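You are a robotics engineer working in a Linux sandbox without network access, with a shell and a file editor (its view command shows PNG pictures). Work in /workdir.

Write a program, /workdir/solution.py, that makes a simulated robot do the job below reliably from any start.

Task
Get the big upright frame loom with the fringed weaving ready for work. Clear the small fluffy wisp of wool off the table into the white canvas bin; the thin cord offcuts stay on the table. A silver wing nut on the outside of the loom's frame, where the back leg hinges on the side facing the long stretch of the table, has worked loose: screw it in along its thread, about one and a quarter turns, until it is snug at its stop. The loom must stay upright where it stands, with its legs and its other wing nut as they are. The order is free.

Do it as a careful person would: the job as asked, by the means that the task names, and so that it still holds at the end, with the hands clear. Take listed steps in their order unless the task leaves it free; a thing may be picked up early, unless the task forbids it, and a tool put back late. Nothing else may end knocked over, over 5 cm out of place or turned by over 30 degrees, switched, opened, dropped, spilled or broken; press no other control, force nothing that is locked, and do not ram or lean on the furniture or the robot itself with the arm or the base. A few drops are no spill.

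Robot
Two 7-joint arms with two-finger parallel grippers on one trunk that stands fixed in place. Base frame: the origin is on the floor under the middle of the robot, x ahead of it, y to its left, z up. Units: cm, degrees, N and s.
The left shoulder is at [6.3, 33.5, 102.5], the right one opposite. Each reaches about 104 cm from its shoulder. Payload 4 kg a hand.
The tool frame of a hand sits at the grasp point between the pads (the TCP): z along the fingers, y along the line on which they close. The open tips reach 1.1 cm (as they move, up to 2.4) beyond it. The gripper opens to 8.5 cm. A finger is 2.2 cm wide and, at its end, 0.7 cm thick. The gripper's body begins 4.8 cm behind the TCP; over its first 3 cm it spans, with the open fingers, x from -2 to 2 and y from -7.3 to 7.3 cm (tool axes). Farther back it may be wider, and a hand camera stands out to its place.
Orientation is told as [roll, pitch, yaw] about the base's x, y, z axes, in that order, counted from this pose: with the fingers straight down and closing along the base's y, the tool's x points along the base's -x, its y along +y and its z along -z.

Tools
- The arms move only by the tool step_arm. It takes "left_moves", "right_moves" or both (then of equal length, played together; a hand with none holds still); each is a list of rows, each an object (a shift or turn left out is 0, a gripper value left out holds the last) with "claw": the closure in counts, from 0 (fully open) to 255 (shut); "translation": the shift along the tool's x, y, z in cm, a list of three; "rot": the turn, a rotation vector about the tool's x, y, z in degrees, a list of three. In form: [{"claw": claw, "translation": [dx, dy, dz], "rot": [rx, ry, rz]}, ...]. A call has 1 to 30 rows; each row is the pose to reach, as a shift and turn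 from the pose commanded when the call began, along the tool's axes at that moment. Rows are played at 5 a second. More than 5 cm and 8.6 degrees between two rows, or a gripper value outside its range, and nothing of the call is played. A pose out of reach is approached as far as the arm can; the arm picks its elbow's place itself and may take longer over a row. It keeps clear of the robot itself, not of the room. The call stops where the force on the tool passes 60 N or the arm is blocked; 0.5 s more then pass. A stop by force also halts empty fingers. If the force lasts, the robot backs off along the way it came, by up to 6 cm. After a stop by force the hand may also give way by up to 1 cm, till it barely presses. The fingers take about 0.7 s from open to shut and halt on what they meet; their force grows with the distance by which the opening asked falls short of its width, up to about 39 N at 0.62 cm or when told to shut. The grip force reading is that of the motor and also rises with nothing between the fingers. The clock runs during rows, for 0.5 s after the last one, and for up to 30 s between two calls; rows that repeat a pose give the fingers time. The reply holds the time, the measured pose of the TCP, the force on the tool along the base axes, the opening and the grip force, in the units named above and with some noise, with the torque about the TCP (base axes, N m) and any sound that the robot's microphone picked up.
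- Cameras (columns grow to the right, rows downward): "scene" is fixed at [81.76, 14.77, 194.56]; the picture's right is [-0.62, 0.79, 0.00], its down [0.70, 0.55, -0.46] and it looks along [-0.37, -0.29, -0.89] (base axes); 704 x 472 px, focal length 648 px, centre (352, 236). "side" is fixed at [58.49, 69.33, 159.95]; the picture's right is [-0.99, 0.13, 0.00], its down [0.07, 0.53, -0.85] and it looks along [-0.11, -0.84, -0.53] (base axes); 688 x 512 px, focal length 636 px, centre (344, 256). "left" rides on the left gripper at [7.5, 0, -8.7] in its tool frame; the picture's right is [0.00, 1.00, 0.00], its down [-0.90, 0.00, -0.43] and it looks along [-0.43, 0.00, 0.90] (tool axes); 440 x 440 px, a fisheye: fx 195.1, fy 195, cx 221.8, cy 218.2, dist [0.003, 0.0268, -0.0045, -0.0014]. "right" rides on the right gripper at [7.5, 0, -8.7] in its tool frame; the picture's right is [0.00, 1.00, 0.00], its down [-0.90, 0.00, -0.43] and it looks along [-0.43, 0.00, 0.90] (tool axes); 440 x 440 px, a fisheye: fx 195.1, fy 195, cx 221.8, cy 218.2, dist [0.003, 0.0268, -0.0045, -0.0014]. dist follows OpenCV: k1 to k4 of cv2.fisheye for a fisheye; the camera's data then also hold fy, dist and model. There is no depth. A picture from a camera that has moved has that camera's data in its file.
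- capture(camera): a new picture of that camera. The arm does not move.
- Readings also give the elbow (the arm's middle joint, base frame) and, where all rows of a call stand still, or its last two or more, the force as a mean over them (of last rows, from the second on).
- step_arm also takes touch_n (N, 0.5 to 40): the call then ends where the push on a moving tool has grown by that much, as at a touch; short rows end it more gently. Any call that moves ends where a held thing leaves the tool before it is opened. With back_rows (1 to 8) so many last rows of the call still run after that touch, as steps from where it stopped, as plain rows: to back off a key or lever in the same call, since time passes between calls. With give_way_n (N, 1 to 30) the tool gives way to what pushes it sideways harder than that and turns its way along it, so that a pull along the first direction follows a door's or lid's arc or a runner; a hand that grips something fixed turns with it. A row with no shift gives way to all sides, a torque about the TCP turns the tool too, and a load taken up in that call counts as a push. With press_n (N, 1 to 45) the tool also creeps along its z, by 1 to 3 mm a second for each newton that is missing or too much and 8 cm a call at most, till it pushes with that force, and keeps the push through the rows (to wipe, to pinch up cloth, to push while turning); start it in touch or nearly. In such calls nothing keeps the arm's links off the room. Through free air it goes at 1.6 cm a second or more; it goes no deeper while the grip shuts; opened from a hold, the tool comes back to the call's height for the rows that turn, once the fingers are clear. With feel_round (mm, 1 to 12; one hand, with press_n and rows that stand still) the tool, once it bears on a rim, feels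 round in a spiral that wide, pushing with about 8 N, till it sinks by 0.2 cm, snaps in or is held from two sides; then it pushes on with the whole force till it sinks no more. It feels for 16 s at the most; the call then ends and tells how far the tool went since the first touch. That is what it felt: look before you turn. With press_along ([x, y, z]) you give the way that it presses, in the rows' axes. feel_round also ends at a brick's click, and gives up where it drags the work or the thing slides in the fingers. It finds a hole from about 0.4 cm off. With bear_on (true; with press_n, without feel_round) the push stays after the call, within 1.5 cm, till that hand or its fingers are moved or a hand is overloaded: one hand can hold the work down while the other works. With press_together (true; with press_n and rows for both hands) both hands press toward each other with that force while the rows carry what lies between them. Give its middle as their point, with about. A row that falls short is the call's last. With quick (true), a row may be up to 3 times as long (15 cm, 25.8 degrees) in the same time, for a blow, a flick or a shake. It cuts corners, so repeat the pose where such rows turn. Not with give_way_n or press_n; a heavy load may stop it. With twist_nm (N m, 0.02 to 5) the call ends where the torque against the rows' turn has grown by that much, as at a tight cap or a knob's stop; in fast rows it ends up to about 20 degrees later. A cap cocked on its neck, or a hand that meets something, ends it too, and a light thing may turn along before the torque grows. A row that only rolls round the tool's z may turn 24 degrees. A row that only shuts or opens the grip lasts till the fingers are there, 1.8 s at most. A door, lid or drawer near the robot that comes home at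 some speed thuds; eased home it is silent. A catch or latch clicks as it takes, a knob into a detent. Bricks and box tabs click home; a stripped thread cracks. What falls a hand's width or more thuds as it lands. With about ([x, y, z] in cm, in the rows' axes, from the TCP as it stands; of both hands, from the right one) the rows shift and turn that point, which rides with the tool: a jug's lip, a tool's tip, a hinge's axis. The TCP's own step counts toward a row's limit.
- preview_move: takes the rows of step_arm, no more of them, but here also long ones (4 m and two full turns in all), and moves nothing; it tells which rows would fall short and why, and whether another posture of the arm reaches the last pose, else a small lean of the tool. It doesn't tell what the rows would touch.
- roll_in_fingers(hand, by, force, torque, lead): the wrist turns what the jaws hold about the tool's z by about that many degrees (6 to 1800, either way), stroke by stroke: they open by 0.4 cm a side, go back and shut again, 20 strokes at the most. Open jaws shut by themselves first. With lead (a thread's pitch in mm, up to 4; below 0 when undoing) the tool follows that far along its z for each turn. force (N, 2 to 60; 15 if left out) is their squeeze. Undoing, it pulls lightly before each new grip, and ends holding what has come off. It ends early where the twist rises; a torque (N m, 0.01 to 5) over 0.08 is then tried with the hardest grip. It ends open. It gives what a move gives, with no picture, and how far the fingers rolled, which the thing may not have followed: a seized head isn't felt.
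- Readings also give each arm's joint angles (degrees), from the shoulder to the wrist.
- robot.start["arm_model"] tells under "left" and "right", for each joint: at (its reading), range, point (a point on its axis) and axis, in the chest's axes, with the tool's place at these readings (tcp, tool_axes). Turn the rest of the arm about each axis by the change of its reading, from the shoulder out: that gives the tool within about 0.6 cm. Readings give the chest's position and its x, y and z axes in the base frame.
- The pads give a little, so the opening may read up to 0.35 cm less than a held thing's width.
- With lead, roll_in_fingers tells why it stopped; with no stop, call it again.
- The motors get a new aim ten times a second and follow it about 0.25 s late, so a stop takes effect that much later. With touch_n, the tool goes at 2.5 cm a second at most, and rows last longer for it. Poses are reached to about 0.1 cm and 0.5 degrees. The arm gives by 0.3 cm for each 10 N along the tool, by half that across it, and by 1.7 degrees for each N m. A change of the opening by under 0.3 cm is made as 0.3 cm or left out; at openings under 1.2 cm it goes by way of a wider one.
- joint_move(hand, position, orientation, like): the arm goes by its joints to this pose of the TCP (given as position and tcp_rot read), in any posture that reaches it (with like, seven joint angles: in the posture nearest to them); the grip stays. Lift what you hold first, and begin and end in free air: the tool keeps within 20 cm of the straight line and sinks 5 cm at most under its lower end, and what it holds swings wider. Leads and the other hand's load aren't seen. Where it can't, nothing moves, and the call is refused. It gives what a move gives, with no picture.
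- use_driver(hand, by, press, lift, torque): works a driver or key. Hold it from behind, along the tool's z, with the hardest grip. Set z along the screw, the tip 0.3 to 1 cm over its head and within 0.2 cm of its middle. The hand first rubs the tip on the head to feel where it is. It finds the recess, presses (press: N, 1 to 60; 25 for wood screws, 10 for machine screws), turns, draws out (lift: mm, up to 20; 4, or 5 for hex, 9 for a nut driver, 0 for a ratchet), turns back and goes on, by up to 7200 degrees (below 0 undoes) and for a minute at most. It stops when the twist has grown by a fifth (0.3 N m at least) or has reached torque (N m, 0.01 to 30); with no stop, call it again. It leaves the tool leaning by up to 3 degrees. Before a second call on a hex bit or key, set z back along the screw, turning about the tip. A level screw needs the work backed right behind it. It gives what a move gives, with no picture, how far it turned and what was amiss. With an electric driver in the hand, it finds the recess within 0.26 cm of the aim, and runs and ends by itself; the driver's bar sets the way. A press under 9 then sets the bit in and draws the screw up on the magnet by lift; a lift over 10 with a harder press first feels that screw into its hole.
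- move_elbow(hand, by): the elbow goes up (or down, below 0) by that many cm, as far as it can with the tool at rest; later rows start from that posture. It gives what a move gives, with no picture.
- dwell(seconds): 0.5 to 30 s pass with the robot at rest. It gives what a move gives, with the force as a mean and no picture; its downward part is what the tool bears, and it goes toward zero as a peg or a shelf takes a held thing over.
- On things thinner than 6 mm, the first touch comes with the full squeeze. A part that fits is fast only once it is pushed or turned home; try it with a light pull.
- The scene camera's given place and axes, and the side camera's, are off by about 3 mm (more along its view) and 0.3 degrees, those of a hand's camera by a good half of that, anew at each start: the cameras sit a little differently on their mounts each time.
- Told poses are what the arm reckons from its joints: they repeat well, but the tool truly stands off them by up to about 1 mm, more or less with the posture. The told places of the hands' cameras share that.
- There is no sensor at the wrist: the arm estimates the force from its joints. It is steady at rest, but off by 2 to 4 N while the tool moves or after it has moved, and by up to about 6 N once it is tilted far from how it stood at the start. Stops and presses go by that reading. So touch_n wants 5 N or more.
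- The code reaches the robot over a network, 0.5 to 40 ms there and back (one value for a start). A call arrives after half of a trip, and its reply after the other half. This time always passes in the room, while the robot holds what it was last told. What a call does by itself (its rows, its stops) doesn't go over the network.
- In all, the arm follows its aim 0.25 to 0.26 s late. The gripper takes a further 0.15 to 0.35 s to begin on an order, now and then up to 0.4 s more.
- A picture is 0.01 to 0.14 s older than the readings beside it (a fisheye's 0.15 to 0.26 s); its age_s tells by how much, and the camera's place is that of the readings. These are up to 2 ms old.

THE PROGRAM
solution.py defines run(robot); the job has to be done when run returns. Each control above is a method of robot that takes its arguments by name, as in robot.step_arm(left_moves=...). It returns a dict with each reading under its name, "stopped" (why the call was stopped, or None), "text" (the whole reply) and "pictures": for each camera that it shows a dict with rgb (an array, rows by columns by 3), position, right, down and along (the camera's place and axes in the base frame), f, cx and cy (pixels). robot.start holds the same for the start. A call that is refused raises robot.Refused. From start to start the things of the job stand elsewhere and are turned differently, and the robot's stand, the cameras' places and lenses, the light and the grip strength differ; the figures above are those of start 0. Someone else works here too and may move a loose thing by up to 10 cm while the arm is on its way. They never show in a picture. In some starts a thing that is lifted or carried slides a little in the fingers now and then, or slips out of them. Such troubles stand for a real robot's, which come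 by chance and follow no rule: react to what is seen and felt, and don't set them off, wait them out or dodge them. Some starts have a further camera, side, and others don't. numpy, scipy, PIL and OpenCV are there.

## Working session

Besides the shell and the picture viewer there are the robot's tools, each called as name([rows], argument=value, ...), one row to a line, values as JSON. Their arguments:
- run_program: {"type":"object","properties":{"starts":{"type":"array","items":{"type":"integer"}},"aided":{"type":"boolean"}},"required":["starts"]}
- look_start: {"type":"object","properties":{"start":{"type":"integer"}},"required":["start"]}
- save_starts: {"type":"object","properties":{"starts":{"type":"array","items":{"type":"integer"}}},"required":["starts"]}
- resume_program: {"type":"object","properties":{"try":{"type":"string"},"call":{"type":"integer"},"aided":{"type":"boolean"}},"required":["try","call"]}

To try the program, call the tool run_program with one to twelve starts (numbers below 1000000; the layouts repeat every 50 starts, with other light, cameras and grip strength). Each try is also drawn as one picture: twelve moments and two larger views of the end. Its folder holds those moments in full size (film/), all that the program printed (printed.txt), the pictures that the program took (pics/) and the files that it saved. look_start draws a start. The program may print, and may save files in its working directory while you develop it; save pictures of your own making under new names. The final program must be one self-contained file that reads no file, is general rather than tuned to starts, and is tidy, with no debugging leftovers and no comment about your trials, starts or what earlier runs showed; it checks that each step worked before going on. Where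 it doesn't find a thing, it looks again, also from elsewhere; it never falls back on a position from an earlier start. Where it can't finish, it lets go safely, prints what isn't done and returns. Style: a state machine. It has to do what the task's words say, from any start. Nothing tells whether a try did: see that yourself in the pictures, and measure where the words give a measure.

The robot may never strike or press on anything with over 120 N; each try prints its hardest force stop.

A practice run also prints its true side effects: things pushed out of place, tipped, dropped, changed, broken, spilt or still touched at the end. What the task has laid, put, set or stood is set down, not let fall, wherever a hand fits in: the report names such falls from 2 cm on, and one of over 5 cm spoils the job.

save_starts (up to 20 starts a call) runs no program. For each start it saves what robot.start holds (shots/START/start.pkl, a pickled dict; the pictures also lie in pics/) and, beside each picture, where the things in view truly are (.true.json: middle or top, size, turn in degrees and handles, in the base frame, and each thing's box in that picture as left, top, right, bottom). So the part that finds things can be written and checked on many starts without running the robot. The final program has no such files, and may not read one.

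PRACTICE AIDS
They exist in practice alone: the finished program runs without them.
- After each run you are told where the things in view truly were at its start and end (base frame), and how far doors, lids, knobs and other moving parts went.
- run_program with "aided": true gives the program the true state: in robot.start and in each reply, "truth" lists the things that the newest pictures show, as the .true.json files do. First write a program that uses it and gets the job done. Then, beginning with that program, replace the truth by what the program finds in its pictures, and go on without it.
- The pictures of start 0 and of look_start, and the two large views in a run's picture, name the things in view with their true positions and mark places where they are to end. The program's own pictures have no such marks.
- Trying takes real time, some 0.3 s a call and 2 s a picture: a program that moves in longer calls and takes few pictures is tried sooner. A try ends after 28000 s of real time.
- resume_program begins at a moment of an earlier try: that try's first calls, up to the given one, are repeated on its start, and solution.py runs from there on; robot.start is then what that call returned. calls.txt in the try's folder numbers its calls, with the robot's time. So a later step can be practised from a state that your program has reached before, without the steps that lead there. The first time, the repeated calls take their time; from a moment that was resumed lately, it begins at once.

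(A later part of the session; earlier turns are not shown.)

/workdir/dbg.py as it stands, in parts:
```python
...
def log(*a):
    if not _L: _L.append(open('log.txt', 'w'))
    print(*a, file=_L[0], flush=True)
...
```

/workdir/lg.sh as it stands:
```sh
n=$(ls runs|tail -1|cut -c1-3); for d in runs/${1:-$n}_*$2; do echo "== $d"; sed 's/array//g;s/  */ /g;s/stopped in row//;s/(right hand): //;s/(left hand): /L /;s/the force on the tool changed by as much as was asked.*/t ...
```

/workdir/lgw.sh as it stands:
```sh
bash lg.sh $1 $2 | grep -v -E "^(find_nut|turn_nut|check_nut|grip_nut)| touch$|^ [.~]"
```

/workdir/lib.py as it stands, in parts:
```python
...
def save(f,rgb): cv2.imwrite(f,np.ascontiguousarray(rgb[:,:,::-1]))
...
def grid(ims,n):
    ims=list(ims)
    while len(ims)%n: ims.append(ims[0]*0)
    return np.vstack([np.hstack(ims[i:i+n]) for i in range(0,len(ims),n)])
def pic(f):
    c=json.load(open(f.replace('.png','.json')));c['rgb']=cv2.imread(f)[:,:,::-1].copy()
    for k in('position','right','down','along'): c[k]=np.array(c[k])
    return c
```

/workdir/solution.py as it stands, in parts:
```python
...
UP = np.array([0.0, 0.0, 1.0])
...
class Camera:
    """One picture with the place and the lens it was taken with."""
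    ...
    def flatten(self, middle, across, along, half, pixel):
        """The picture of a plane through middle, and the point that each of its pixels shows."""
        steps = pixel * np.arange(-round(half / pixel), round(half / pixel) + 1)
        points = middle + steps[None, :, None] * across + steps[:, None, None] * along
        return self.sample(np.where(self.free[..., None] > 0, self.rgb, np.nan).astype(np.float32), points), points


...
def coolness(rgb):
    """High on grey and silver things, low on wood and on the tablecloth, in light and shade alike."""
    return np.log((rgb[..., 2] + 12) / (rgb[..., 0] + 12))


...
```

View /workdir/runs/048_start85/film.png

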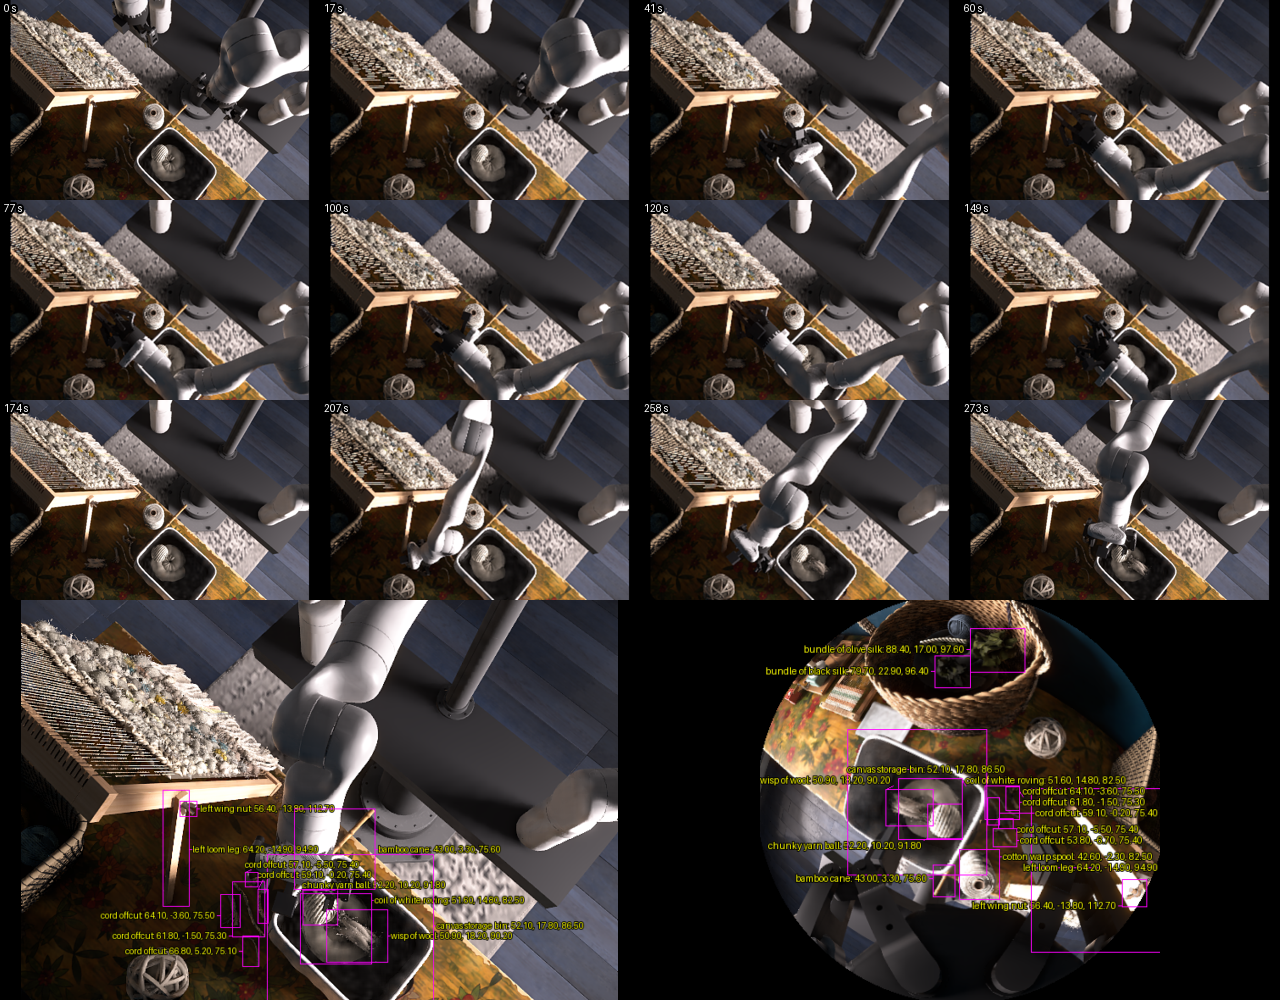

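run_program(starts=[100,101,102,103,104,105,107,108,109,111,112,114], aided=true)

```text
start 100: the program ran to its end; ended at 274 s after 194 calls; force stops 0; side effects: none; picture: runs/049_start100/film.png
truly, at the start (base frame, cm): wisp of wool middle [82.5, -30.6, 76.1], turned 70.0 degrees; left wing nut middle [56.4, -23.8, 112.8], turned to 450.0 degrees (shut 0.0, open 450.0); chunky yarn ball middle [52.2, 0.2, 91.8], turned -90.0 degrees; frame loom middle [51.8, -47.5, 102.8], turned -90.0 degrees; left loom leg middle [64.0, -24.9, 95.0], turned to 48.0 degrees (shut 0.0, open 80.0); canvas storage bin middle [52.1, 7.8, 86.5], turned -90.0 degrees; cotton warp spool middle [42.6, -12.3, 82.5], turned -90.0 degrees; coil of white roving middle [51.6, 4.8, 82.5], turned -90.0 degrees
truly, at the end (base frame, cm): wisp of wool middle [50.8, 10.1, 90.2], turned -87.0 degrees; left wing nut middle [56.4, -23.9, 112.7], turned to -0.0 degrees (shut 0.0, open 450.0); chunky yarn ball middle [52.2, 0.3, 91.8], turned -90.0 degrees; left loom leg middle [64.2, -25.0, 95.0], turned to 48.5 degrees (shut 0.0, open 80.0); coil of white roving middle [51.6, 4.8, 82.5], turned -90.0 degrees; canvas storage bin middle [52.1, 7.8, 86.5], turned -90.0 degrees; bundle of black silk middle [79.6, 12.9, 96.4], turned -110.0 degrees; cotton warp spool middle [42.6, -12.3, 82.5], turned -90.0 degrees; bundle of olive silk middle [88.4, 7.0, 97.6], turned -70.0 degrees; cord offcut middle [59.1, -10.2, 75.4]; bamboo cane middle [43.0, -6.7, 75.6], turned -90.0 degrees; cord offcut middle [61.8, -11.5, 75.3]; cord offcut middle [57.1, -15.5, 75.4]; cord offcut middle [66.8, -4.8, 75.1]; cord offcut middle [53.8, -16.7, 75.4]; cord offcut middle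 [64.1, -13.6, 75.5]
truly, parts that move: left wing nut turns from 0 (shut) to 450 (open) degrees: 450 at the start, -0.2 to 450 on the way, -0 at the end; left loom leg turns from 0 (shut) to 80 (open) degrees: 48 at the start, 47.7 to 48.5 on the way, 48.5 at the end; right loom leg turns from 0 (shut) to 80 (open) degrees: 48 at the start, 48 to 48.5 on the way, 48.5 at the end; right wing nut turns from 0 (shut) to 450 (open) degrees: 120 at the start, 120 to 120 on the way, 120 at the end

start 101: the program ran to its end; ended at 287 s after 195 calls; force stops 0; side effects: none; picture: runs/049_start101/film.png
truly, at the start (base frame, cm): wisp of wool middle [71.4, -27.3, 76.1], turned 49.0 degrees; left wing nut middle [51.4, -18.8, 112.8], turned to 450.0 degrees (shut 0.0, open 450.0); chunky yarn ball middle [47.2, 5.2, 91.8], turned -90.0 degrees; frame loom middle [46.8, -42.5, 102.8], turned -90.0 degrees; left loom leg middle [59.0, -19.9, 95.0], turned to 48.0 degrees (shut 0.0, open 80.0); canvas storage bin middle [47.1, 12.8, 86.5], turned -90.0 degrees; coil of white roving middle [46.6, 9.8, 82.5], turned -90.0 degrees; cotton fringe cord middle [32.2, -28.1, 80.8]; cotton fringe cord middle [32.3, -29.0, 81.0]; cotton warp spool middle [37.6, -7.3, 82.5], turned -90.0 degrees; cotton fringe cord middle [32.0, -26.3, 80.3]; cotton fringe cord middle [32.1, -31.1, 80.9]; cotton fringe cord middle [31.8, -24.3, 79.8]
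truly, at the end (base frame, cm): wisp of wool middle [47.2, 12.4, 90.2], turned -53.0 degrees; left wing nut middle [51.0, -18.8, 112.7], turned to -0.0 degrees (shut 0.0, open 450.0); chunky yarn ball middle [47.2, 5.2, 91.8], turned -90.0 degrees; left loom leg middle [58.7, -19.8, 95.0], turned to 48.4 degrees (shut 0.0, open 80.0); coil of white roving middle [46.6, 9.8, 82.5], turned -90.0 degrees; canvas storage bin middle [47.1, 12.8, 86.5], turned -90.0 degrees; bundle of black silk middle [74.7, 17.9, 96.4], turned -110.0 degrees; cotton warp spool middle [37.6, -7.3, 82.5], turned -90.0 degrees; bundle of olive silk middle [83.4, 12.1, 97.6], turned -70.0 degrees; cord offcut middle [54.1, -5.2, 75.4]; bamboo cane middle [38.0, -1.7, 75.6], turned -90.0 degrees; cord offcut middle [56.8, -6.5, 75.3]; cord offcut middle [52.1, -10.4, 75.4]; cord offcut middle [61.8, 0.2, 75.1]; cord offcut middle [48.8, -11.7, 75.4]; cord offcut middle [59.1, -8.6, 75.5]
truly, parts that move: left wing nut turns from 0 (shut) to 450 (open) degrees: 450 at the start, -0.1 to 450 on the way, -0 at the end; left loom leg turns from 0 (shut) to 80 (open) degrees: 48 at the start, 47.6 to 48.6 on the way, 48.4 at the end; right loom leg turns from 0 (shut) to 80 (open) degrees: 48 at the start, 48 to 48.6 on the way, 48.4 at the end; right wing nut turns from 0 (shut) to 450 (open) degrees: 120 at the start, 120 to 120 on the way, 120 at the end

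start 102: the program ran to its end; ended at 294 s after 207 calls; force stops 0; side effects: none; picture: runs/049_start102/film.png
truly, at the start (base frame, cm): wisp of wool middle [77.8, -23.0, 76.1], turned -5.0 degrees; left wing nut middle [56.4, -18.8, 112.8], turned to 450.0 degrees (shut 0.0, open 450.0); frame loom middle [51.8, -42.5, 102.8], turned -90.0 degrees; chunky yarn ball middle [52.2, 5.2, 91.8], turned -90.0 degrees; left loom leg middle [64.0, -19.9, 95.0], turned to 48.0 degrees (shut 0.0, open 80.0); cotton warp spool middle [42.6, -7.3, 82.5], turned -90.0 degrees; cotton fringe cord middle [37.2, -28.1, 80.8]; cotton fringe cord middle [37.0, -26.3, 80.3]; cotton fringe cord middle [37.3, -29.0, 81.0]; cotton fringe cord middle [36.8, -24.3, 79.8]
truly, at the end (base frame, cm): wisp of wool middle [51.8, 12.0, 90.2], turned 120.0 degrees; left wing nut middle [56.0, -18.8, 112.6], turned to -0.0 degrees (shut 0.0, open 450.0); chunky yarn ball middle [52.2, 5.2, 91.8], turned -90.0 degrees; left loom leg middle [63.9, -19.8, 94.9], turned to 49.1 degrees (shut 0.0, open 80.0); coil of white roving middle [51.6, 9.8, 82.5], turned -90.0 degrees; canvas storage bin middle [52.1, 12.8, 86.5], turned -90.0 degrees; bundle of black silk middle [79.7, 17.9, 96.4], turned -110.0 degrees; cotton warp spool middle [42.6, -7.3, 82.5], turned -90.0 degrees; bundle of olive silk middle [88.4, 12.0, 97.6], turned -70.0 degrees; cord offcut middle [59.1, -5.2, 75.4]; bamboo cane middle [43.0, -1.7, 75.6], turned -90.0 degrees; cord offcut middle [61.8, -6.5, 75.3]; cord offcut middle [57.1, -10.5, 75.4]; cord offcut middle [66.8, 0.2, 75.1]; cord offcut middle [53.8, -11.7, 75.4]; cord offcut middle [64.1, -8.6, 75.5]
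truly, parts that move: left wing nut turns from 0 (shut) to 450 (open) degrees: 450 at the start, -0.1 to 450 on the way, -0 at the end; left loom leg turns from 0 (shut) to 80 (open) degrees: 48 at the start, 45.3 to 49.2 on the way, 49.1 at the end; right loom leg turns from 0 (shut) to 80 (open) degrees: 48 at the start, 47.7 to 49.1 on the way, 49.1 at the end; right wing nut turns from 0 (shut) to 450 (open) degrees: 120 at the start, 120 to 120 on the way, 120 at the end

start 103: the program ran to its end; ended at 297 s after 194 calls; force stops 0; side effects: none; picture: runs/049_start103/film.png
truly, at the start (base frame, cm): wisp of wool middle [73.1, -14.4, 76.1], turned 81.0 degrees; left wing nut middle [56.4, -18.8, 112.8], turned to 450.0 degrees (shut 0.0, open 450.0); chunky yarn ball middle [52.2, 5.2, 91.8], turned -90.0 degrees; frame loom middle [51.8, -42.5, 102.8], turned -90.0 degrees; left loom leg middle [64.0, -19.9, 95.0], turned to 48.0 degrees (shut 0.0, open 80.0); canvas storage bin middle [52.1, 12.8, 86.5], turned -90.0 degrees; coil of white roving middle [51.6, 9.8, 82.5], turned -90.0 degrees; cotton fringe cord middle [37.2, -28.1, 80.8]; cotton fringe cord middle [37.3, -29.0, 81.0]; cotton fringe cord middle [37.0, -26.3, 80.3]; cotton warp spool middle [42.6, -7.3, 82.5], turned -90.0 degrees; cotton fringe cord middle [36.8, -24.3, 79.8]; cotton fringe cord middle [37.1, -31.1, 80.9]
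truly, at the end (base frame, cm): wisp of wool middle [51.8, 13.4, 90.2], turned -118.0 degrees; left wing nut middle [56.1, -18.7, 112.7], turned to -0.0 degrees (shut 0.0, open 450.0); chunky yarn ball middle [52.2, 5.2, 91.8], turned -90.0 degrees; left loom leg middle [63.8, -19.7, 95.0], turned to 48.3 degrees (shut 0.0, open 80.0); coil of white roving middle [51.6, 9.8, 82.5], turned -90.0 degrees; canvas storage bin middle [52.1, 12.8, 86.5], turned -90.0 degrees; bundle of black silk middle [79.7, 17.9, 96.4], turned -110.0 degrees; cotton warp spool middle [42.6, -7.3, 82.5], turned -90.0 degrees; bundle of olive silk middle [88.4, 12.0, 97.6], turned -70.0 degrees; cord offcut middle [59.1, -5.2, 75.4]; bamboo cane middle [43.0, -1.7, 75.6], turned -90.0 degrees; cord offcut middle [61.8, -6.5, 75.3]; cord offcut middle [57.1, -10.5, 75.4]; cord offcut middle [66.8, 0.2, 75.1]; cord offcut middle [53.8, -11.7, 75.4]; cord offcut middle [64.1, -8.6, 75.5]
truly, parts that move: left wing nut turns from 0 (shut) to 450 (open) degrees: 450 at the start, -0.2 to 450 on the way, -0 at the end; left loom leg turns from 0 (shut) to 80 (open) degrees: 48 at the start, 47.8 to 48.3 on the way, 48.3 at the end; right loom leg turns from 0 (shut) to 80 (open) degrees: 48 at the start, 47.9 to 48.3 on the way, 48.3 at the end; right wing nut turns from 0 (shut) to 450 (open) degrees: 120 at the start, 120 to 120 on the way, 120 at the end

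start 104: the program ran to its end; ended at 263 s after 185 calls; force stops 0; side effects: none; picture: runs/049_start104/film.png
truly, at the start (base frame, cm): wisp of wool middle [88.7, -17.7, 76.1], turned 100.0 degrees; left wing nut middle [61.4, -13.8, 112.8], turned to 450.0 degrees (shut 0.0, open 450.0); frame loom middle [56.8, -37.5, 102.8], turned -90.0 degrees; chunky yarn ball middle [57.2, 10.2, 91.8], turned -90.0 degrees; cotton fringe cord middle [42.2, -23.1, 80.8]; cotton fringe cord middle [42.3, -24.0, 81.0]; cotton fringe cord middle [42.0, -21.3, 80.3]; cotton fringe cord middle [41.8, -19.3, 79.8]; cotton fringe cord middle [42.1, -26.1, 80.9]
truly, at the end (base frame, cm): wisp of wool middle [56.2, 17.1, 90.2], turned -116.0 degrees; left wing nut middle [61.3, -13.7, 112.7], turned to -0.0 degrees (shut 0.0, open 450.0); chunky yarn ball middle [57.2, 10.2, 91.8], turned -90.0 degrees; left loom leg middle [69.0, -14.8, 95.0], turned to 48.4 degrees (shut 0.0, open 80.0); coil of white roving middle [56.6, 14.8, 82.5], turned -90.0 degrees; canvas storage bin middle [57.1, 17.8, 86.5], turned -90.0 degrees; bundle of black silk middle [84.7, 22.9, 96.4], turned -110.0 degrees; cotton warp spool middle [47.6, -2.3, 82.5], turned -90.0 degrees; bundle of olive silk middle [93.4, 17.0, 97.6], turned -70.0 degrees; cord offcut middle [64.1, -0.2, 75.4]; bamboo cane middle [48.0, 3.3, 75.6], turned -90.0 degrees; cord offcut middle [66.8, -1.5, 75.3]; cord offcut middle [71.8, 5.2, 75.1]; cord offcut middle [62.1, -5.5, 75.4]; cord offcut middle [58.8, -6.7, 75.4]; cord offcut middle [69.1, -3.6, 75.5]
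truly, parts that move: left wing nut turns from 0 (shut) to 450 (open) degrees: 450 at the start, -0.1 to 450 on the way, -0 at the end; left loom leg turns from 0 (shut) to 80 (open) degrees: 48 at the start, 47.9 to 48.7 on the way, 48.4 at the end; right loom leg turns from 0 (shut) to 80 (open) degrees: 48 at the start, 48 to 48.7 on the way, 48.4 at the end; right wing nut turns from 0 (shut) to 450 (open) degrees: 120 at the start, 120 to 120 on the way, 120 at the end

start 105: the program ran to its end; ended at 378 s after 233 calls; force stops 0; side effects: none; picture: runs/049_start105/film.png
truly, at the start (base frame, cm): wisp of wool middle [94.2, -9.2, 76.1], turned -120.0 degrees; left wing nut middle [56.4, -18.8, 112.8], turned to 450.0 degrees (shut 0.0, open 450.0); chunky yarn ball middle [52.2, 5.2, 91.8], turned -90.0 degrees; frame loom middle [51.8, -42.5, 102.8], turned -90.0 degrees; left loom leg middle [64.0, -19.9, 95.0], turned to 48.0 degrees (shut 0.0, open 80.0); cotton warp spool middle [42.6, -7.3, 82.5], turned -90.0 degrees; canvas storage bin middle [52.1, 12.8, 86.5], turned -90.0 degrees; cotton fringe cord middle [37.0, -26.3, 80.3]
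truly, at the end (base frame, cm): wisp of wool middle [51.0, 12.7, 90.2], turned -113.0 degrees; left wing nut middle [56.2, -18.8, 112.7], turned to -0.0 degrees (shut 0.0, open 450.0); left loom leg middle [63.9, -19.8, 94.9], turned to 48.6 degrees (shut 0.0, open 80.0); chunky yarn ball middle [52.2, 5.2, 91.8], turned -90.0 degrees; bundle of black silk middle [79.7, 17.9, 96.4], turned -110.0 degrees; bundle of olive silk middle [88.4, 12.0, 97.6], turned -70.0 degrees; coil of white roving middle [51.6, 9.8, 82.5], turned -90.0 degrees; canvas storage bin middle [52.1, 12.8, 86.5], turned -90.0 degrees; cord offcut middle [64.1, -8.6, 75.5]; cord offcut middle [61.8, -6.5, 75.3]; cord offcut middle [59.1, -5.2, 75.4]; cord offcut middle [66.8, 0.2, 75.1]; cotton warp spool middle [42.6, -7.3, 82.5], turned -90.0 degrees; ball of cotton rope middle [83.6, -9.0, 80.7], turned -82.0 degrees; cord offcut middle [57.1, -10.5, 75.4]; cord offcut middle [53.8, -11.7, 75.4]
truly, parts that move: left wing nut turns from 0 (shut) to 450 (open) degrees: 450 at the start, -0.1 to 450 on the way, -0 at the end; left loom leg turns from 0 (shut) to 80 (open) degrees: 48 at the start, 47.1 to 48.8 on the way, 48.6 at the end; right loom leg turns from 0 (shut) to 80 (open) degrees: 48 at the start, 47.8 to 48.8 on the way, 48.6 at the end; right wing nut turns from 0 (shut) to 450 (open) degrees: 120 at the start, 120 to 120 on the way, 120 at the end

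start 107: the program ran to its end; ended at 290 s after 196 calls; force stops 0; side effects: none; picture: runs/049_start107/film.png
truly, at the start (base frame, cm): wisp of wool middle [79.8, -20.9, 76.1], turned 91.0 degrees; left wing nut middle [56.4, -18.8, 112.8], turned to 450.0 degrees (shut 0.0, open 450.0); chunky yarn ball middle [52.2, 5.2, 91.8], turned -90.0 degrees; frame loom middle [51.8, -42.5, 102.8], turned -90.0 degrees; canvas storage bin middle [52.1, 12.8, 86.5], turned -90.0 degrees; coil of white roving middle [51.6, 9.8, 82.5], turned -90.0 degrees; left loom leg middle [64.0, -19.9, 95.0], turned to 48.0 degrees (shut 0.0, open 80.0)
truly, at the end (base frame, cm): wisp of wool middle [51.0, 12.4, 90.2], turned -118.0 degrees; left wing nut middle [56.3, -18.8, 112.7], turned to -0.0 degrees (shut 0.0, open 450.0); chunky yarn ball middle [52.2, 5.2, 91.8], turned -90.0 degrees; left loom leg middle [64.0, -19.9, 95.0], turned to 48.2 degrees (shut 0.0, open 80.0); coil of white roving middle [51.6, 9.8, 82.5], turned -90.0 degrees; canvas storage bin middle [52.1, 12.8, 86.5], turned -90.0 degrees; bundle of black silk middle [79.7, 17.9, 96.4], turned -110.0 degrees; cotton warp spool middle [42.6, -7.3, 82.5], turned -90.0 degrees; bundle of olive silk middle [88.4, 12.0, 97.6], turned -70.0 degrees; cord offcut middle [59.1, -5.2, 75.4]; bamboo cane middle [43.0, -1.7, 75.6], turned -90.0 degrees; cord offcut middle [61.8, -6.5, 75.3]; cord offcut middle [66.8, 0.2, 75.1]; cord offcut middle [57.1, -10.5, 75.4]; cord offcut middle [64.1, -8.6, 75.5]; cord offcut middle [53.8, -11.7, 75.4]
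truly, parts that move: left wing nut turns from 0 (shut) to 450 (open) degrees: 450 at the start, -0.2 to 450 on the way, -0 at the end; left loom leg turns from 0 (shut) to 80 (open) degrees: 48 at the start, 47.9 to 48.4 on the way, 48.2 at the end; right loom leg turns from 0 (shut) to 80 (open) degrees: 48 at the start, 47.8 to 48.4 on the way, 48.2 at the end; right wing nut turns from 0 (shut) to 450 (open) degrees: 120 at the start, 120 to 120 on the way, 120 at the end

start 108: the program ran to its end; ended at 266 s after 192 calls; force stops 0; side effects: none; picture: runs/049_start108/film.png
truly, at the start (base frame, cm): wisp of wool middle [82.8, -23.4, 76.1], turned -80.0 degrees; left wing nut middle [61.4, -18.8, 112.8], turned to 450.0 degrees (shut 0.0, open 450.0); chunky yarn ball middle [57.2, 5.2, 91.8], turned -90.0 degrees; frame loom middle [56.8, -42.5, 102.8], turned -90.0 degrees; cotton warp spool middle [47.6, -7.3, 82.5], turned -90.0 degrees
truly, at the end (base frame, cm): wisp of wool middle [56.3, 13.7, 90.2], turned 97.0 degrees; left wing nut middle [61.0, -18.8, 112.7], turned to -0.0 degrees (shut 0.0, open 450.0); chunky yarn ball middle [57.2, 5.2, 91.8], turned -90.0 degrees; left loom leg middle [68.8, -19.8, 95.0], turned to 48.4 degrees (shut 0.0, open 80.0); coil of white roving middle [56.6, 9.8, 82.5], turned -90.0 degrees; canvas storage bin middle [57.1, 12.8, 86.5], turned -90.0 degrees; bundle of black silk middle [84.7, 17.9, 96.4], turned -110.0 degrees; cotton warp spool middle [47.6, -7.3, 82.5], turned -90.0 degrees; bundle of olive silk middle [93.4, 12.0, 97.6], turned -70.0 degrees; cord offcut middle [64.1, -5.2, 75.4]; bamboo cane middle [48.0, -1.7, 75.6], turned -90.0 degrees; cord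 offcut middle [66.8, -6.5, 75.3]; cord offcut middle [62.1, -10.5, 75.4]; cord offcut middle [71.8, 0.2, 75.1]; cord offcut middle [58.8, -11.7, 75.4]; cord offcut middle [69.1, -8.6, 75.5]
truly, parts that move: left wing nut turns from 0 (shut) to 450 (open) degrees: 450 at the start, -0.2 to 450 on the way, -0 at the end; left loom leg turns from 0 (shut) to 80 (open) degrees: 48 at the start, 47.9 to 48.5 on the way, 48.4 at the end; right loom leg turns from 0 (shut) to 80 (open) degrees: 48 at the start, 48 to 48.5 on the way, 48.4 at the end; right wing nut turns from 0 (shut) to 450 (open) degrees: 120 at the start, 120 to 120 on the way, 120 at the end

start 109: the program ran to its end; ended at 277 s after 192 calls; force stops 0; side effects: none; picture: runs/049_start109/film.png
truly, at the start (base frame, cm): wisp of wool middle [82.5, -23.0, 76.1], turned -27.0 degrees; left wing nut middle [56.4, -18.8, 112.8], turned to 450.0 degrees (shut 0.0, open 450.0); chunky yarn ball middle [52.2, 5.2, 91.8], turned -90.0 degrees; frame loom middle [51.8, -42.5, 102.8], turned -90.0 degrees; left loom leg middle [64.0, -19.9, 95.0], turned to 48.0 degrees (shut 0.0, open 80.0); canvas storage bin middle [52.1, 12.8, 86.5], turned -90.0 degrees; coil of white roving middle [51.6, 9.8, 82.5], turned -90.0 degrees; cotton warp spool middle [42.6, -7.3, 82.5], turned -90.0 degrees
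truly, at the end (base frame, cm): wisp of wool middle [51.7, 13.1, 90.2], turned 114.0 degrees; left wing nut middle [56.1, -18.7, 112.7], turned to -0.0 degrees (shut 0.0, open 450.0); chunky yarn ball middle [52.2, 5.2, 91.8], turned -90.0 degrees; left loom leg middle [63.9, -19.8, 94.9], turned to 48.6 degrees (shut 0.0, open 80.0); coil of white roving middle [51.6, 9.8, 82.5], turned -90.0 degrees; canvas storage bin middle [52.1, 12.8, 86.5], turned -90.0 degrees; bundle of black silk middle [79.7, 17.9, 96.4], turned -110.0 degrees; cotton warp spool middle [42.6, -7.3, 82.5], turned -90.0 degrees; bundle of olive silk middle [88.4, 12.0, 97.6], turned -70.0 degrees; cord offcut middle [59.1, -5.2, 75.4]; bamboo cane middle [43.0, -1.7, 75.6], turned -90.0 degrees; cord offcut middle [61.8, -6.5, 75.3]; cord offcut middle [57.1, -10.5, 75.4]; cord offcut middle [66.8, 0.2, 75.1]; cord offcut middle [53.8, -11.7, 75.4]; cord offcut middle [64.1, -8.6, 75.5]
truly, parts that move: left wing nut turns from 0 (shut) to 450 (open) degrees: 450 at the start, -0.1 to 450 on the way, -0 at the end; left loom leg turns from 0 (shut) to 80 (open) degrees: 48 at the start, 47.5 to 48.7 on the way, 48.6 at the end; right loom leg turns from 0 (shut) to 80 (open) degrees: 48 at the start, 48 to 48.7 on the way, 48.6 at the end; right wing nut turns from 0 (shut) to 450 (open) degrees: 120 at the start, 120 to 120 on the way, 120 at the end

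start 111: the program ran to its end; ended at 280 s after 193 calls; force stops 0; side effects: none; picture: runs/049_start111/film.png
truly, at the start (base frame, cm): wisp of wool middle [72.7, -30.6, 76.1], turned -92.0 degrees; left wing nut middle [56.4, -23.8, 112.8], turned to 450.0 degrees (shut 0.0, open 450.0); chunky yarn ball middle [52.2, 0.2, 91.8], turned -90.0 degrees; frame loom middle [51.8, -47.5, 102.8], turned -90.0 degrees; canvas storage bin middle [52.1, 7.8, 86.5], turned -90.0 degrees; left loom leg middle [64.0, -24.8, 95.0], turned to 48.0 degrees (shut 0.0, open 80.0); coil of white roving middle [51.6, 4.8, 82.5], turned -90.0 degrees; cotton warp spool middle [42.6, -12.2, 82.5], turned -90.0 degrees
truly, at the end (base frame, cm): wisp of wool middle [50.9, 7.0, 90.2], turned 76.0 degrees; left wing nut middle [56.1, -23.7, 112.7], turned to -0.0 degrees (shut 0.0, open 450.0); chunky yarn ball middle [52.2, 0.2, 91.8], turned -90.0 degrees; left loom leg middle [63.9, -24.7, 94.9], turned to 48.6 degrees (shut 0.0, open 80.0); coil of white roving middle [51.6, 4.8, 82.5], turned -90.0 degrees; canvas storage bin middle [52.1, 7.8, 86.5], turned -90.0 degrees; bundle of black silk middle [79.6, 12.9, 96.4], turned -110.0 degrees; cotton warp spool middle [42.6, -12.2, 82.5], turned -90.0 degrees; bundle of olive silk middle [88.4, 7.1, 97.6], turned -70.0 degrees; cord offcut middle [59.1, -10.2, 75.4]; bamboo cane middle [43.0, -6.7, 75.6], turned -90.0 degrees; cord offcut middle [61.8, -11.5, 75.3]; cord offcut middle [57.1, -15.4, 75.4]; cord offcut middle [66.8, -4.8, 75.1]; cord offcut middle [53.8, -16.7, 75.4]; cord offcut middle [64.1, -13.6, 75.5]
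truly, parts that move: left wing nut turns from 0 (shut) to 450 (open) degrees: 450 at the start, -0.1 to 450 on the way, -0 at the end; left loom leg turns from 0 (shut) to 80 (open) degrees: 48 at the start, 47.9 to 48.7 on the way, 48.6 at the end; right loom leg turns from 0 (shut) to 80 (open) degrees: 48 at the start, 48 to 48.7 on the way, 48.6 at the end; right wing nut turns from 0 (shut) to 450 (open) degrees: 120 at the start, 120 to 120 on the way, 120 at the end

start 112: the program ran to its end; ended at 378 s after 226 calls; force stops 0; side effects: none; picture: runs/049_start112/film.png
truly, at the start (base frame, cm): wisp of wool middle [73.8, -20.1, 76.1], turned -165.0 degrees; left wing nut middle [56.4, -13.8, 112.8], turned to 450.0 degrees (shut 0.0, open 450.0); frame loom middle [51.8, -37.5, 102.8], turned -90.0 degrees; chunky yarn ball middle [52.2, 10.2, 91.8], turned -90.0 degrees; left loom leg middle [64.0, -14.9, 95.0], turned to 48.0 degrees (shut 0.0, open 80.0); cotton fringe cord middle [37.3, -24.0, 81.0]; cotton fringe cord middle [37.2, -23.1, 80.8]; cotton fringe cord middle [37.1, -26.1, 80.9]; cotton fringe cord middle [37.0, -21.3, 80.3]; cotton fringe cord middle [36.8, -19.3, 79.8]; canvas storage bin middle [52.1, 17.8, 86.5], turned -90.0 degrees; coiled fringe yarn middle [38.7, -38.9, 83.9]; coil of white roving middle [51.6, 14.8, 82.5], turned -90.0 degrees
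truly, at the end (base frame, cm): wisp of wool middle [50.8, 19.0, 90.2], turned -152.0 degrees; left wing nut middle [56.7, -13.7, 112.6], turned to -0.0 degrees (shut 0.0, open 450.0); chunky yarn ball middle [52.2, 10.2, 91.8], turned -90.0 degrees; left loom leg middle [64.5, -14.9, 94.9], turned to 48.8 degrees (shut 0.0, open 80.0); coil of white roving middle [51.6, 14.8, 82.5], turned -90.0 degrees; canvas storage bin middle [52.1, 17.8, 86.5], turned -90.0 degrees; bundle of black silk middle [79.7, 22.9, 96.4], turned -110.0 degrees; cotton warp spool middle [42.6, -2.3, 82.5], turned -90.0 degrees; bundle of olive silk middle [88.4, 17.0, 97.6], turned -70.0 degrees; cord offcut middle [59.1, -0.2, 75.4]; bamboo cane middle [43.0, 3.3, 75.6], turned -90.0 degrees; cord offcut middle [61.8, -1.5, 75.3]; cord offcut middle [66.8, 5.2, 75.1]; cord offcut middle [57.1, -5.5, 75.4]; cord offcut middle [64.1, -3.6, 75.5]; cord offcut middle [53.8, -6.7, 75.4]
truly, parts that move: left wing nut turns from 0 (shut) to 450 (open) degrees: 450 at the start, -0.1 to 450 on the way, -0 at the end; left loom leg turns from 0 (shut) to 80 (open) degrees: 48 at the start, 47.9 to 48.8 on the way, 48.8 at the end; right loom leg turns from 0 (shut) to 80 (open) degrees: 48 at the start, 48 to 48.8 on the way, 48.8 at the end; right wing nut turns from 0 (shut) to 450 (open) degrees: 120 at the start, 120 to 120 on the way, 120 at the end

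start 114: the program ran to its end; ended at 277 s after 193 calls; force stops 0; side effects: none; picture: runs/049_start114/film.png
truly, at the start (base frame, cm): wisp of wool middle [80.1, -23.8, 76.1], turned -36.0 degrees; left wing nut middle [56.4, -18.8, 112.8], turned to 450.0 degrees (shut 0.0, open 450.0); chunky yarn ball middle [52.2, 5.2, 91.8], turned -90.0 degrees; frame loom middle [51.8, -42.5, 102.8], turned -90.0 degrees; canvas storage bin middle [52.1, 12.8, 86.5], turned -90.0 degrees; left loom leg middle [64.0, -19.9, 95.0], turned to 48.0 degrees (shut 0.0, open 80.0); cotton fringe cord middle [37.2, -28.1, 80.8]; cotton fringe cord middle [37.3, -29.0, 81.0]; coil of white roving middle [51.6, 9.8, 82.5], turned -90.0 degrees; cotton fringe cord middle [37.0, -26.3, 80.3]; cotton fringe cord middle [36.8, -24.3, 79.8]; cotton fringe cord middle [37.1, -31.1, 80.9]
truly, at the end (base frame, cm): wisp of wool middle [51.4, 12.7, 90.2], turned 98.0 degrees; left wing nut middle [56.5, -18.7, 112.7], turned to -0.0 degrees (shut 0.0, open 450.0); chunky yarn ball middle [52.2, 5.2, 91.8], turned -90.0 degrees; left loom leg middle [64.2, -19.8, 94.9], turned to 48.7 degrees (shut 0.0, open 80.0); coil of white roving middle [51.6, 9.8, 82.5], turned -90.0 degrees; canvas storage bin middle [52.1, 12.8, 86.5], turned -90.0 degrees; bundle of black silk middle [79.7, 17.9, 96.4], turned -110.0 degrees; cotton warp spool middle [42.6, -7.3, 82.5], turned -90.0 degrees; bundle of olive silk middle [88.4, 12.0, 97.6], turned -70.0 degrees; cord offcut middle [59.1, -5.2, 75.4]; bamboo cane middle [43.0, -1.7, 75.6], turned -90.0 degrees; cord offcut middle [61.8, -6.5, 75.3]; cord offcut middle [66.8, 0.2, 75.1]; cord offcut middle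 [57.1, -10.5, 75.4]; cord offcut middle [53.8, -11.7, 75.4]; cord offcut middle [64.1, -8.6, 75.5]
truly, parts that move: left wing nut turns from 0 (shut) to 450 (open) degrees: 450 at the start, -0.2 to 450 on the way, -0 at the end; left loom leg turns from 0 (shut) to 80 (open) degrees: 48 at the start, 47.7 to 48.7 on the way, 48.7 at the end; right loom leg turns from 0 (shut) to 80 (open) degrees: 48 at the start, 48 to 48.7 on the way, 48.7 at the end; right wing nut turns from 0 (shut) to 450 (open) degrees: 120 at the start, 120 to 120 on the way, 120 at the end
```

```bash
cd /workdir; cat > sm.sh <<'EOF'
# one line per run: sequence of states
for d in runs/$1_*; do echo "$(basename $d) side:$(ls $d/pics | grep -c 000_side.png) $(grep -o -E '^[a-z_]+|TROUBLE|REFUSED|sound|Traceback' $d/log.txt | sed 's/find_bar/B/;s/aim_at_bar/A/;s/steady_loom/S/;s/find_nut/N/;s/grip_nut/g/;s/turn_nut/t/;s/check_nut/c/;s/survey//;s/leave_loom//;s/look_around/|/;s/find_wisp/F/;s/choose_reach//;s/reach_in/r/;s/grip_wisp/G/;s/carry_wisp/C/;s/set_down/D/;s/check_wisp/k/;s/return_ball/b/;s/finish//;s/withdraw/w/;s/drag_wisp/(drag)/;s/push_ball/(push)/' | tr -d '\n') $(grep aim_at $d/log.txt | sed 's/.*err//') $(grep turn_nut $d/log.txt | sed 's/.*true \([-0-9.]*\).*/\1/' | tr '\n' ' ')"; done
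EOF
bash sm.sh 048; bash sm.sh 049; bash lg.sh 049 start102 | head -36 | cut -c1-140;  bash lgw.sh 049 start112 | cut -c1-140
```

```text
048_start70 side:1 BASNgtcgtcgtcgtc|FrGCDkFb  [-0.37, 0.01, 0.0] 343.0 233.4 135.7 -0.1 
048_start75 side:1 BASNgtcgtcgtcgtc|FrGCDkFb  [-0.29, -0.03, 0.0] 331.3 218.4 115.7 -0.1 
048_start79 side:1 BASNgtcgtcgtcgtc|FrGCDkFb  [0.06, -0.02, 0.0] 333.8 226.2 130.8 -0.1 
048_start83 side:1 BASNgtcgtcgtcgtc|FrGCDkFb  [0.27, -0.05, 0.0] 335.6 225.3 126.6 -0.1 
048_start85 side:1 BASNgtcgtcgtcgtc|FrGCDkFb  [-0.15, 0.11, 0.0] 332.4 220.0 126.9 -0.1 
048_start89 side:1 BASNgtcgtcgtcgtc|FrGCDkFb  [-0.0, -0.07, 0.0] 341.3 230.8 135.3 -0.1 
049_start100 side:1 BASNgtcgtcgtcgtc|FrGCDkFb  [-0.01, -0.07, 0.0] 337.4 226.2 127.1 -0.1 
049_start101 side:1 BASNgtcgtcgtcgtc|FrGCDkFb  [0.2, 0.02, 0.0] 342.0 237.0 133.1 -0.1 
049_start102 side:1 BASNgtcgtcgtcgtcgtc|FrGCDkFb  [-0.27, 0.0, 0.0] 339.9 282.3 204.7 131.9 -0.1 
049_start103 side:1 BASNgtcgtcgtcgtc|FrGCDkFb  [0.18, -0.04, 0.0] 332.0 225.5 138.1 -0.1 
049_start104 side:1 BASNgtcgtcgtcgtc|FrGCDkFb  [-0.29, 0.06, 0.0] 342.6 237.6 131.4 -0.1 
049_start105 side:1 BASNgtcgtcgtcgtc|Fr(push)wFrGCDkFbr(push)wb  [-0.01, -0.05, 0.0] 336.9 225.1 127.1 -0.1 
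049_start107 side:1 BASNgtcgtcgtcgtc|FrGREFUSEDCDkFb  [-0.45, -0.01, 0.0] 338.9 227.3 128.8 -0.1 
049_start108 side:1 BASNgtcgtcgtcgtc|FrGCDkFb  [0.03, -0.04, 0.0] 339.5 227.7 127.9 -0.1 
049_start109 side:1 BASNgtcgtcgtcgtc|FrGCDkFb  [-0.21, -0.03, 0.0] 329.1 224.4 131.2 -0.1 
049_start111 side:1 BASNgtcgtcgtcgtc|FrGCDkFb  [-0.12, -0.09, 0.0] 343.0 234.5 132.9 -0.1 
049_start112 side:1 BASNgtcgtcgtcgtc|FrwFr(drag)wFrGCDkFb  [-0.36, 0.05, 0.0] 343.6 237.9 133.7 -0.1 
049_start114 side:1 BASNgtcgtcgtcgtc|FrGCDkFb  [-0.22, -0.01, 0.0] 337.3 227.3 132.2 -0.1 
== runs/049_start102
find_bar #10 t17 cpu3 err [-0.28, 0.19, 0.0]
aim_at_bar #13 t20 err [-0.27, 0.0, 0.0]
find_nut #51 t59 cpu3 [56.25, -19.31, 112.82] wg -154 turned 0 true 450.0 [56.3, -19.3, 112.8]
grip_nut #56 t65 w0.93 so 2.75 at [ 56.3 -16.6 112.8]
turn_nut #62 t72 wg -49 turned 105 true 339.9 [56.3, -19.3, 112.8]
check_nut #65 t75 [55.89, -19.31, 113.06] wg -92 turned 62 true 339.9 [56.3, -19.3, 112.8]
 ~ 69 left loom leg [48.3] F [-0.2 1.9 0.8] [ 1.2 -2. -0.1] T [ 2.4 -1.7 1.1]
 ~ 69 right loom leg [48.3] F [-0.2 1.9 0.8] [ 1.2 -2. -0.1] T [ 2.4 -1.7 1.1]
grip_nut #70 t84 w0.84 so 2.75 at [ 55.9 -16.5 112.7]
 ~ 71 left loom leg [46.9] F [-2.3 4.3 -4. ] [ 2. -3. -0.2] T [ 3.6 -1.4 1.4]
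 ~ 71 right loom leg [48.] F [-2.3 4.3 -4. ] [ 2. -3. -0.2] T [ 3.6 -1.4 1.4]
 ~ 72 left loom leg [45.8] F [ -1.2 5.3 -10.1] [ 1. -3.4 0.2] T [ 2.3 -1. 1.5]
 ~ 72 right loom leg [47.7] F [ -1.2 5.3 -10.1] [ 1. -3.4 0.2] T [ 2.3 -1. 1.5]
 ~ 72 frame loom [ 51.7 -42.5 103.1] F [ -1.2 5.3 -10.1] [ 1. -3.4 0.2] T [ 2.3 -1. 1.5]
 ~ 73 left loom leg [45.4] F [-0.5 6.3 -9. ] [ 0.4 -3.6 -0.4] T [ 2.8 -0.9 1.2]
 ~ 75 left loom leg [49.1] F [0.2 2.1 1.5] [ 0.6 2.9 -1.5] T [ 2.7 -0.8 1. ]
 ~ 75 right loom leg [49.1] F [0.2 2.1 1.5] [ 0.6 2.9 -1.5] T [ 2.7 -0.8 1. ]
 ~ 75 frame loom [ 51.6 -42.4 102.7] F [0.2 2.1 1.5] [ 0.6 2.9 -1.5] T [ 2.7 -0.8 1. ]
turn_nut #76 t91 wg -188 turned 146 true 282.3 [56.3, -19.2, 112.6]
check_nut #79 t94 [56.15, -19.31, 112.65] wg -170 turned 164 true 282.3 [56.3, -19.2, 112.6]
grip_nut #84 t100 w0.93 so 2.75 at [ 56.2 -16.6 112.7]
turn_nut #89 t107 wg -94 turned 240 true 204.7 [56.2, -19.3, 112.6]
check_nut #92 t110 [56.0, -19.31, 112.78] wg -90 turned 244 true 204.7 [56.2, -19.3, 112.6]
 ~ 97 left loom leg [48.8] F [-0.8 1.6 -1.7] [ 0.6 1.8 -0.8] T [ 4.2 -2.2 1.4]
grip_nut #97 t119 w0.87 so 2.75 at [ 56.1 -16.6 112.6]
 ~ 98 left loom leg [47.9] F [-0.2 4.3 -3. ] [ 0.1 -0.6 -1.4] T [ 4.5 -1.5 -0.3]
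 ~ 98 right loom leg [48.6] F [-0.2 4.3 -3. ] [ 0.1 -0.6 -1.4] T [ 4.5 -1.5 -0.3]
 ~ 99 left loom leg [47.6] F [ 0. 4.9 -2.7] [ 1. -1.3 -1.6] T [ 4.6 -1.3 0.3]
 ~ 100 left loom leg [47.3] F [-0.5 4.6 -8.8] [ 0.9 -1.6 -1.6] T [ 3.1 -0.9 2. ]
 ~ 101 left loom leg [49.1] F [-0.1 3.7 1.6] [ 1.2 5. -1.9] T [ 4.2 -1.8 2.1]
 ~ 101 right loom leg [49.1] F [-0.1 3.7 1.6] [ 1.2 5. -1.9] T [ 4.2 -1.8 2.1]
turn_nut #102 t126 wg -199 turned 315 true 131.9 [56.1, -19.2, 112.6]
check_nut #105 t128 [56.01, -19.31, 112.62] wg -198 turned 316 true 131.9 [56.1, -19.2, 112.6]
grip_nut #110 t134 w0.93 so 2.75 at [ 56.1 -16.5 112.6]
turn_nut #127 t152 wg -60 turned 454 true -0.1 [56.0, -19.3, 112.6]
== runs/049_start112
find_bar #10 t17 cpu3 err [-0.36, -0.01, 0.0]
aim_at_bar #13 t21 err [-0.36, 0.05, 0.0]
find_wisp #147 t194 cpu5 [ 74.6 -20.1] 19 m0.92 lit1 true [73.8, -20.1, 76.1] -165.0 0
choose_reach #147 t194 cpu45 w8.3 drag_wisp room [1.6 1.5 1. 1.4 2.2 3.1]
reach_in #154 t237 
withdraw #155 t239 
find_wisp #161 t243 [ 74.3 -20. ] 16 m0.97 lit0 true [73.7, -20.1, 76.1] -165.0 0
choose_reach #161 t243 cpu39 w8.3 drag_wisp room [1.6 1.6 1.2 1.6 2.3 3.5]
reach_in #169 t286 
drag_wisp #170 t288 true [76.5, -20.3, 76.1] -163.0 0
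withdraw #171 t290 
find_wisp #177 t295 [ 76.8 -20.3] 20 m0.98 lit2 true [76.5, -20.3, 76.1] -163.0 0
choose_reach #177 t295 cpu3 w8.4 grip_wisp room [1.4 1.6 1.7 1.8 2. 2.4]
reach_in #185 t317 
grip_wisp #192 t325 at [ 77.8 -16.1 90.8] w3.89 true [78.0, -17.0, 89.2] -144.0 17
carry_wisp #199 t336 cpu3 at [ 51.4 17.2 106.9] w3.89 true [51.3, 17.8, 105.5] -156.0 41
set_down #206 t350 at [ 51.5 17. 106.9] w8.44 true [50.8, 19.0, 90.2] -152.0 0
find_wisp #224 t375 cpu4 true [50.8, 19.0, 90.2] -152.0 0
return_ball #224 t375 
```

```bash
cd /workdir; cat t_nut.py | head -40; ls runs/049_start102/pics | grep left.png | tr '\n' ' '; python3 -c "
from lib import *
from solution import *
ims=[]
for n in ('065','079','092','105'):
    c=pic('runs/049_start102/pics/%s_left.png'%n)
    cam=Camera(c); rgb,_=cam.flatten(np.array([56.3,-19.3,112.8]),np.array([-1.,0,0]),-UP,3,0.02)
    ims.append(np.nan_to_num(rgb).astype(np.uint8))
    co=np.nan_to_num(coolness(rgb)); ims.append(np.dstack([np.clip(co*250+200,0,255)]*3).astype(np.uint8))
save('/tmp/a.png',grid(ims[0::2]+ims[1::2],4))"
```

```text
import sys,glob,json;from lib import *
from solution import *
np.set_printoptions(precision=2,suppress=True,linewidth=170)
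for run in sorted(glob.glob('runs/02[12]*')):
    s=int(run.split('start')[1]);nut=np.array(load(s)[1]['left wing nut']['pivot']);fs=sorted(glob.glob(f'{run}/pics/*_left.png'))[1:5]
    cs=[Camera(pic(f)) for f in fs];M=np.array([[0,1,0],[-.9,0,-.43],[-.43,0,.9]]);tools=[c.axes.T@M for c in cs]
    for off in ([0,0,0],[1.5,.6,.3],[-1,-.8,0]):
        w=spot_washer(cs,nut+off,LEFT,2.5);p,_,m=cross_sights(cs,w,tools);print(s,p-nut,'%.2f'%m,spot_wings(zip(cs[1::2],w[1::2]),LEFT),end=' | ')
    print()
000_left.png 048_left.png 051_left.png 057_left.png 060_left.png 077_left.png 094_left.png 109_left.png 125_left.png 153_left.png 165_left.png 170_left.png Traceback (most recent call last):
  File "<string>", line 6, in <module>
    c=pic('runs/049_start102/pics/%s_left.png'%n)
  File "/workdir/lib.py", line 39, in pic
    c=json.load(open(f.replace('.png','.json')));c['rgb']=cv2.imread(f)[:,:,::-1].copy()
                ~~~~^^^^^^^^^^^^^^^^^^^^^^^^^^^
FileNotFoundError: [Errno 2] No such file or directory: 'runs/049_start102/pics/065_left.json'
```

View /tmp/a.png

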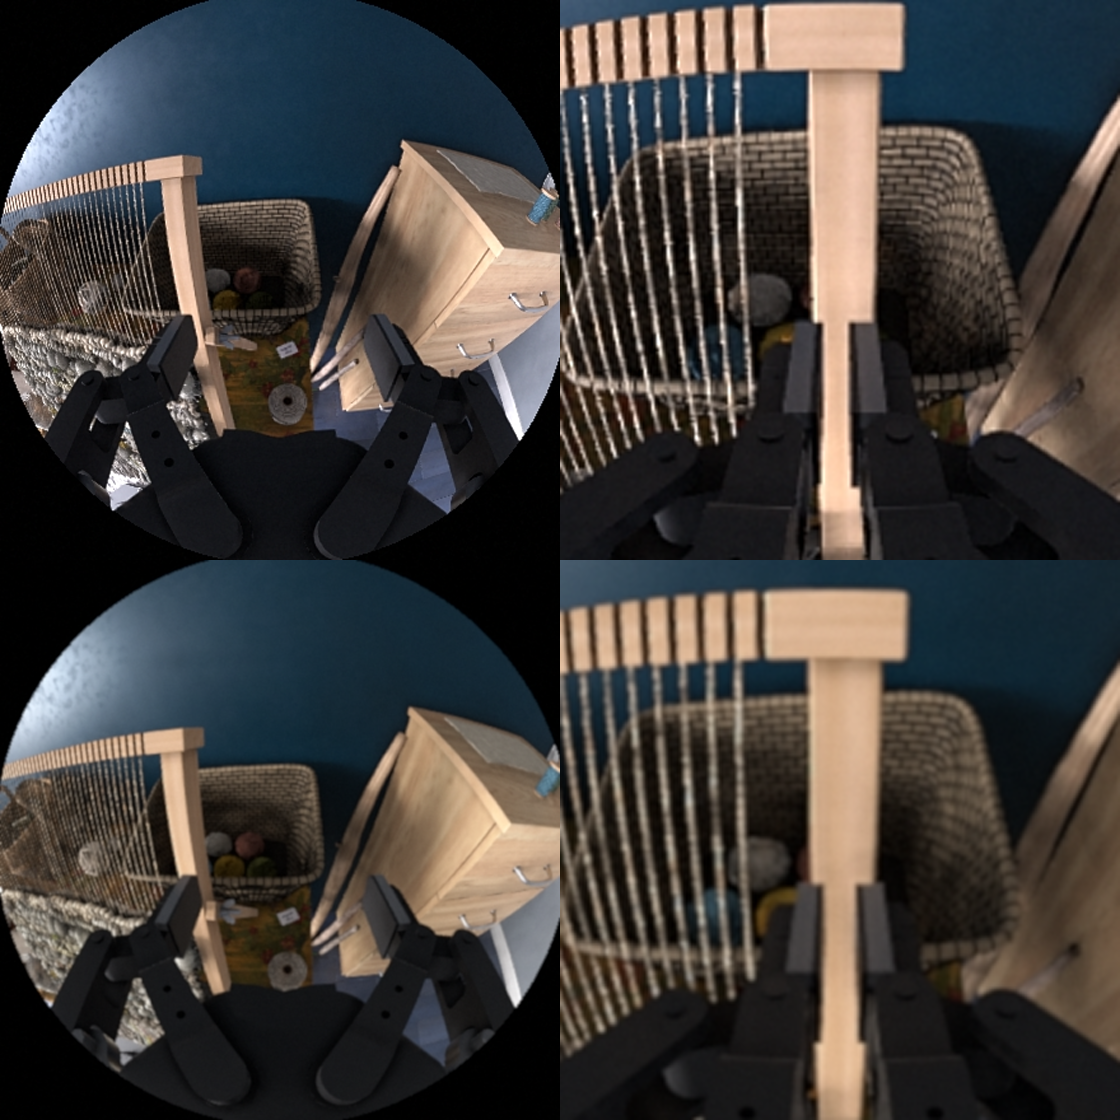

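```bash
cd /workdir; python3 -c "
from lib import *
from solution import *
ims=[]
for n in ('077','094','109','125'):
    c=pic('runs/049_start102/pics/%s_left.png'%n)
    cam=Camera(c); rgb,_=cam.flatten(np.array([56.3,-19.3,112.8]),np.array([-1.,0,0]),-UP,3,0.025)
    ims.append(np.nan_to_num(rgb).astype(np.uint8))
    co=np.nan_to_num(coolness(rgb)); ims.append(np.dstack([np.clip(co*250+200,0,255)]*3).astype(np.uint8))
save('/tmp/b.png',grid(ims[0::2]+ims[1::2],4))"
```

```text
(no output)
```

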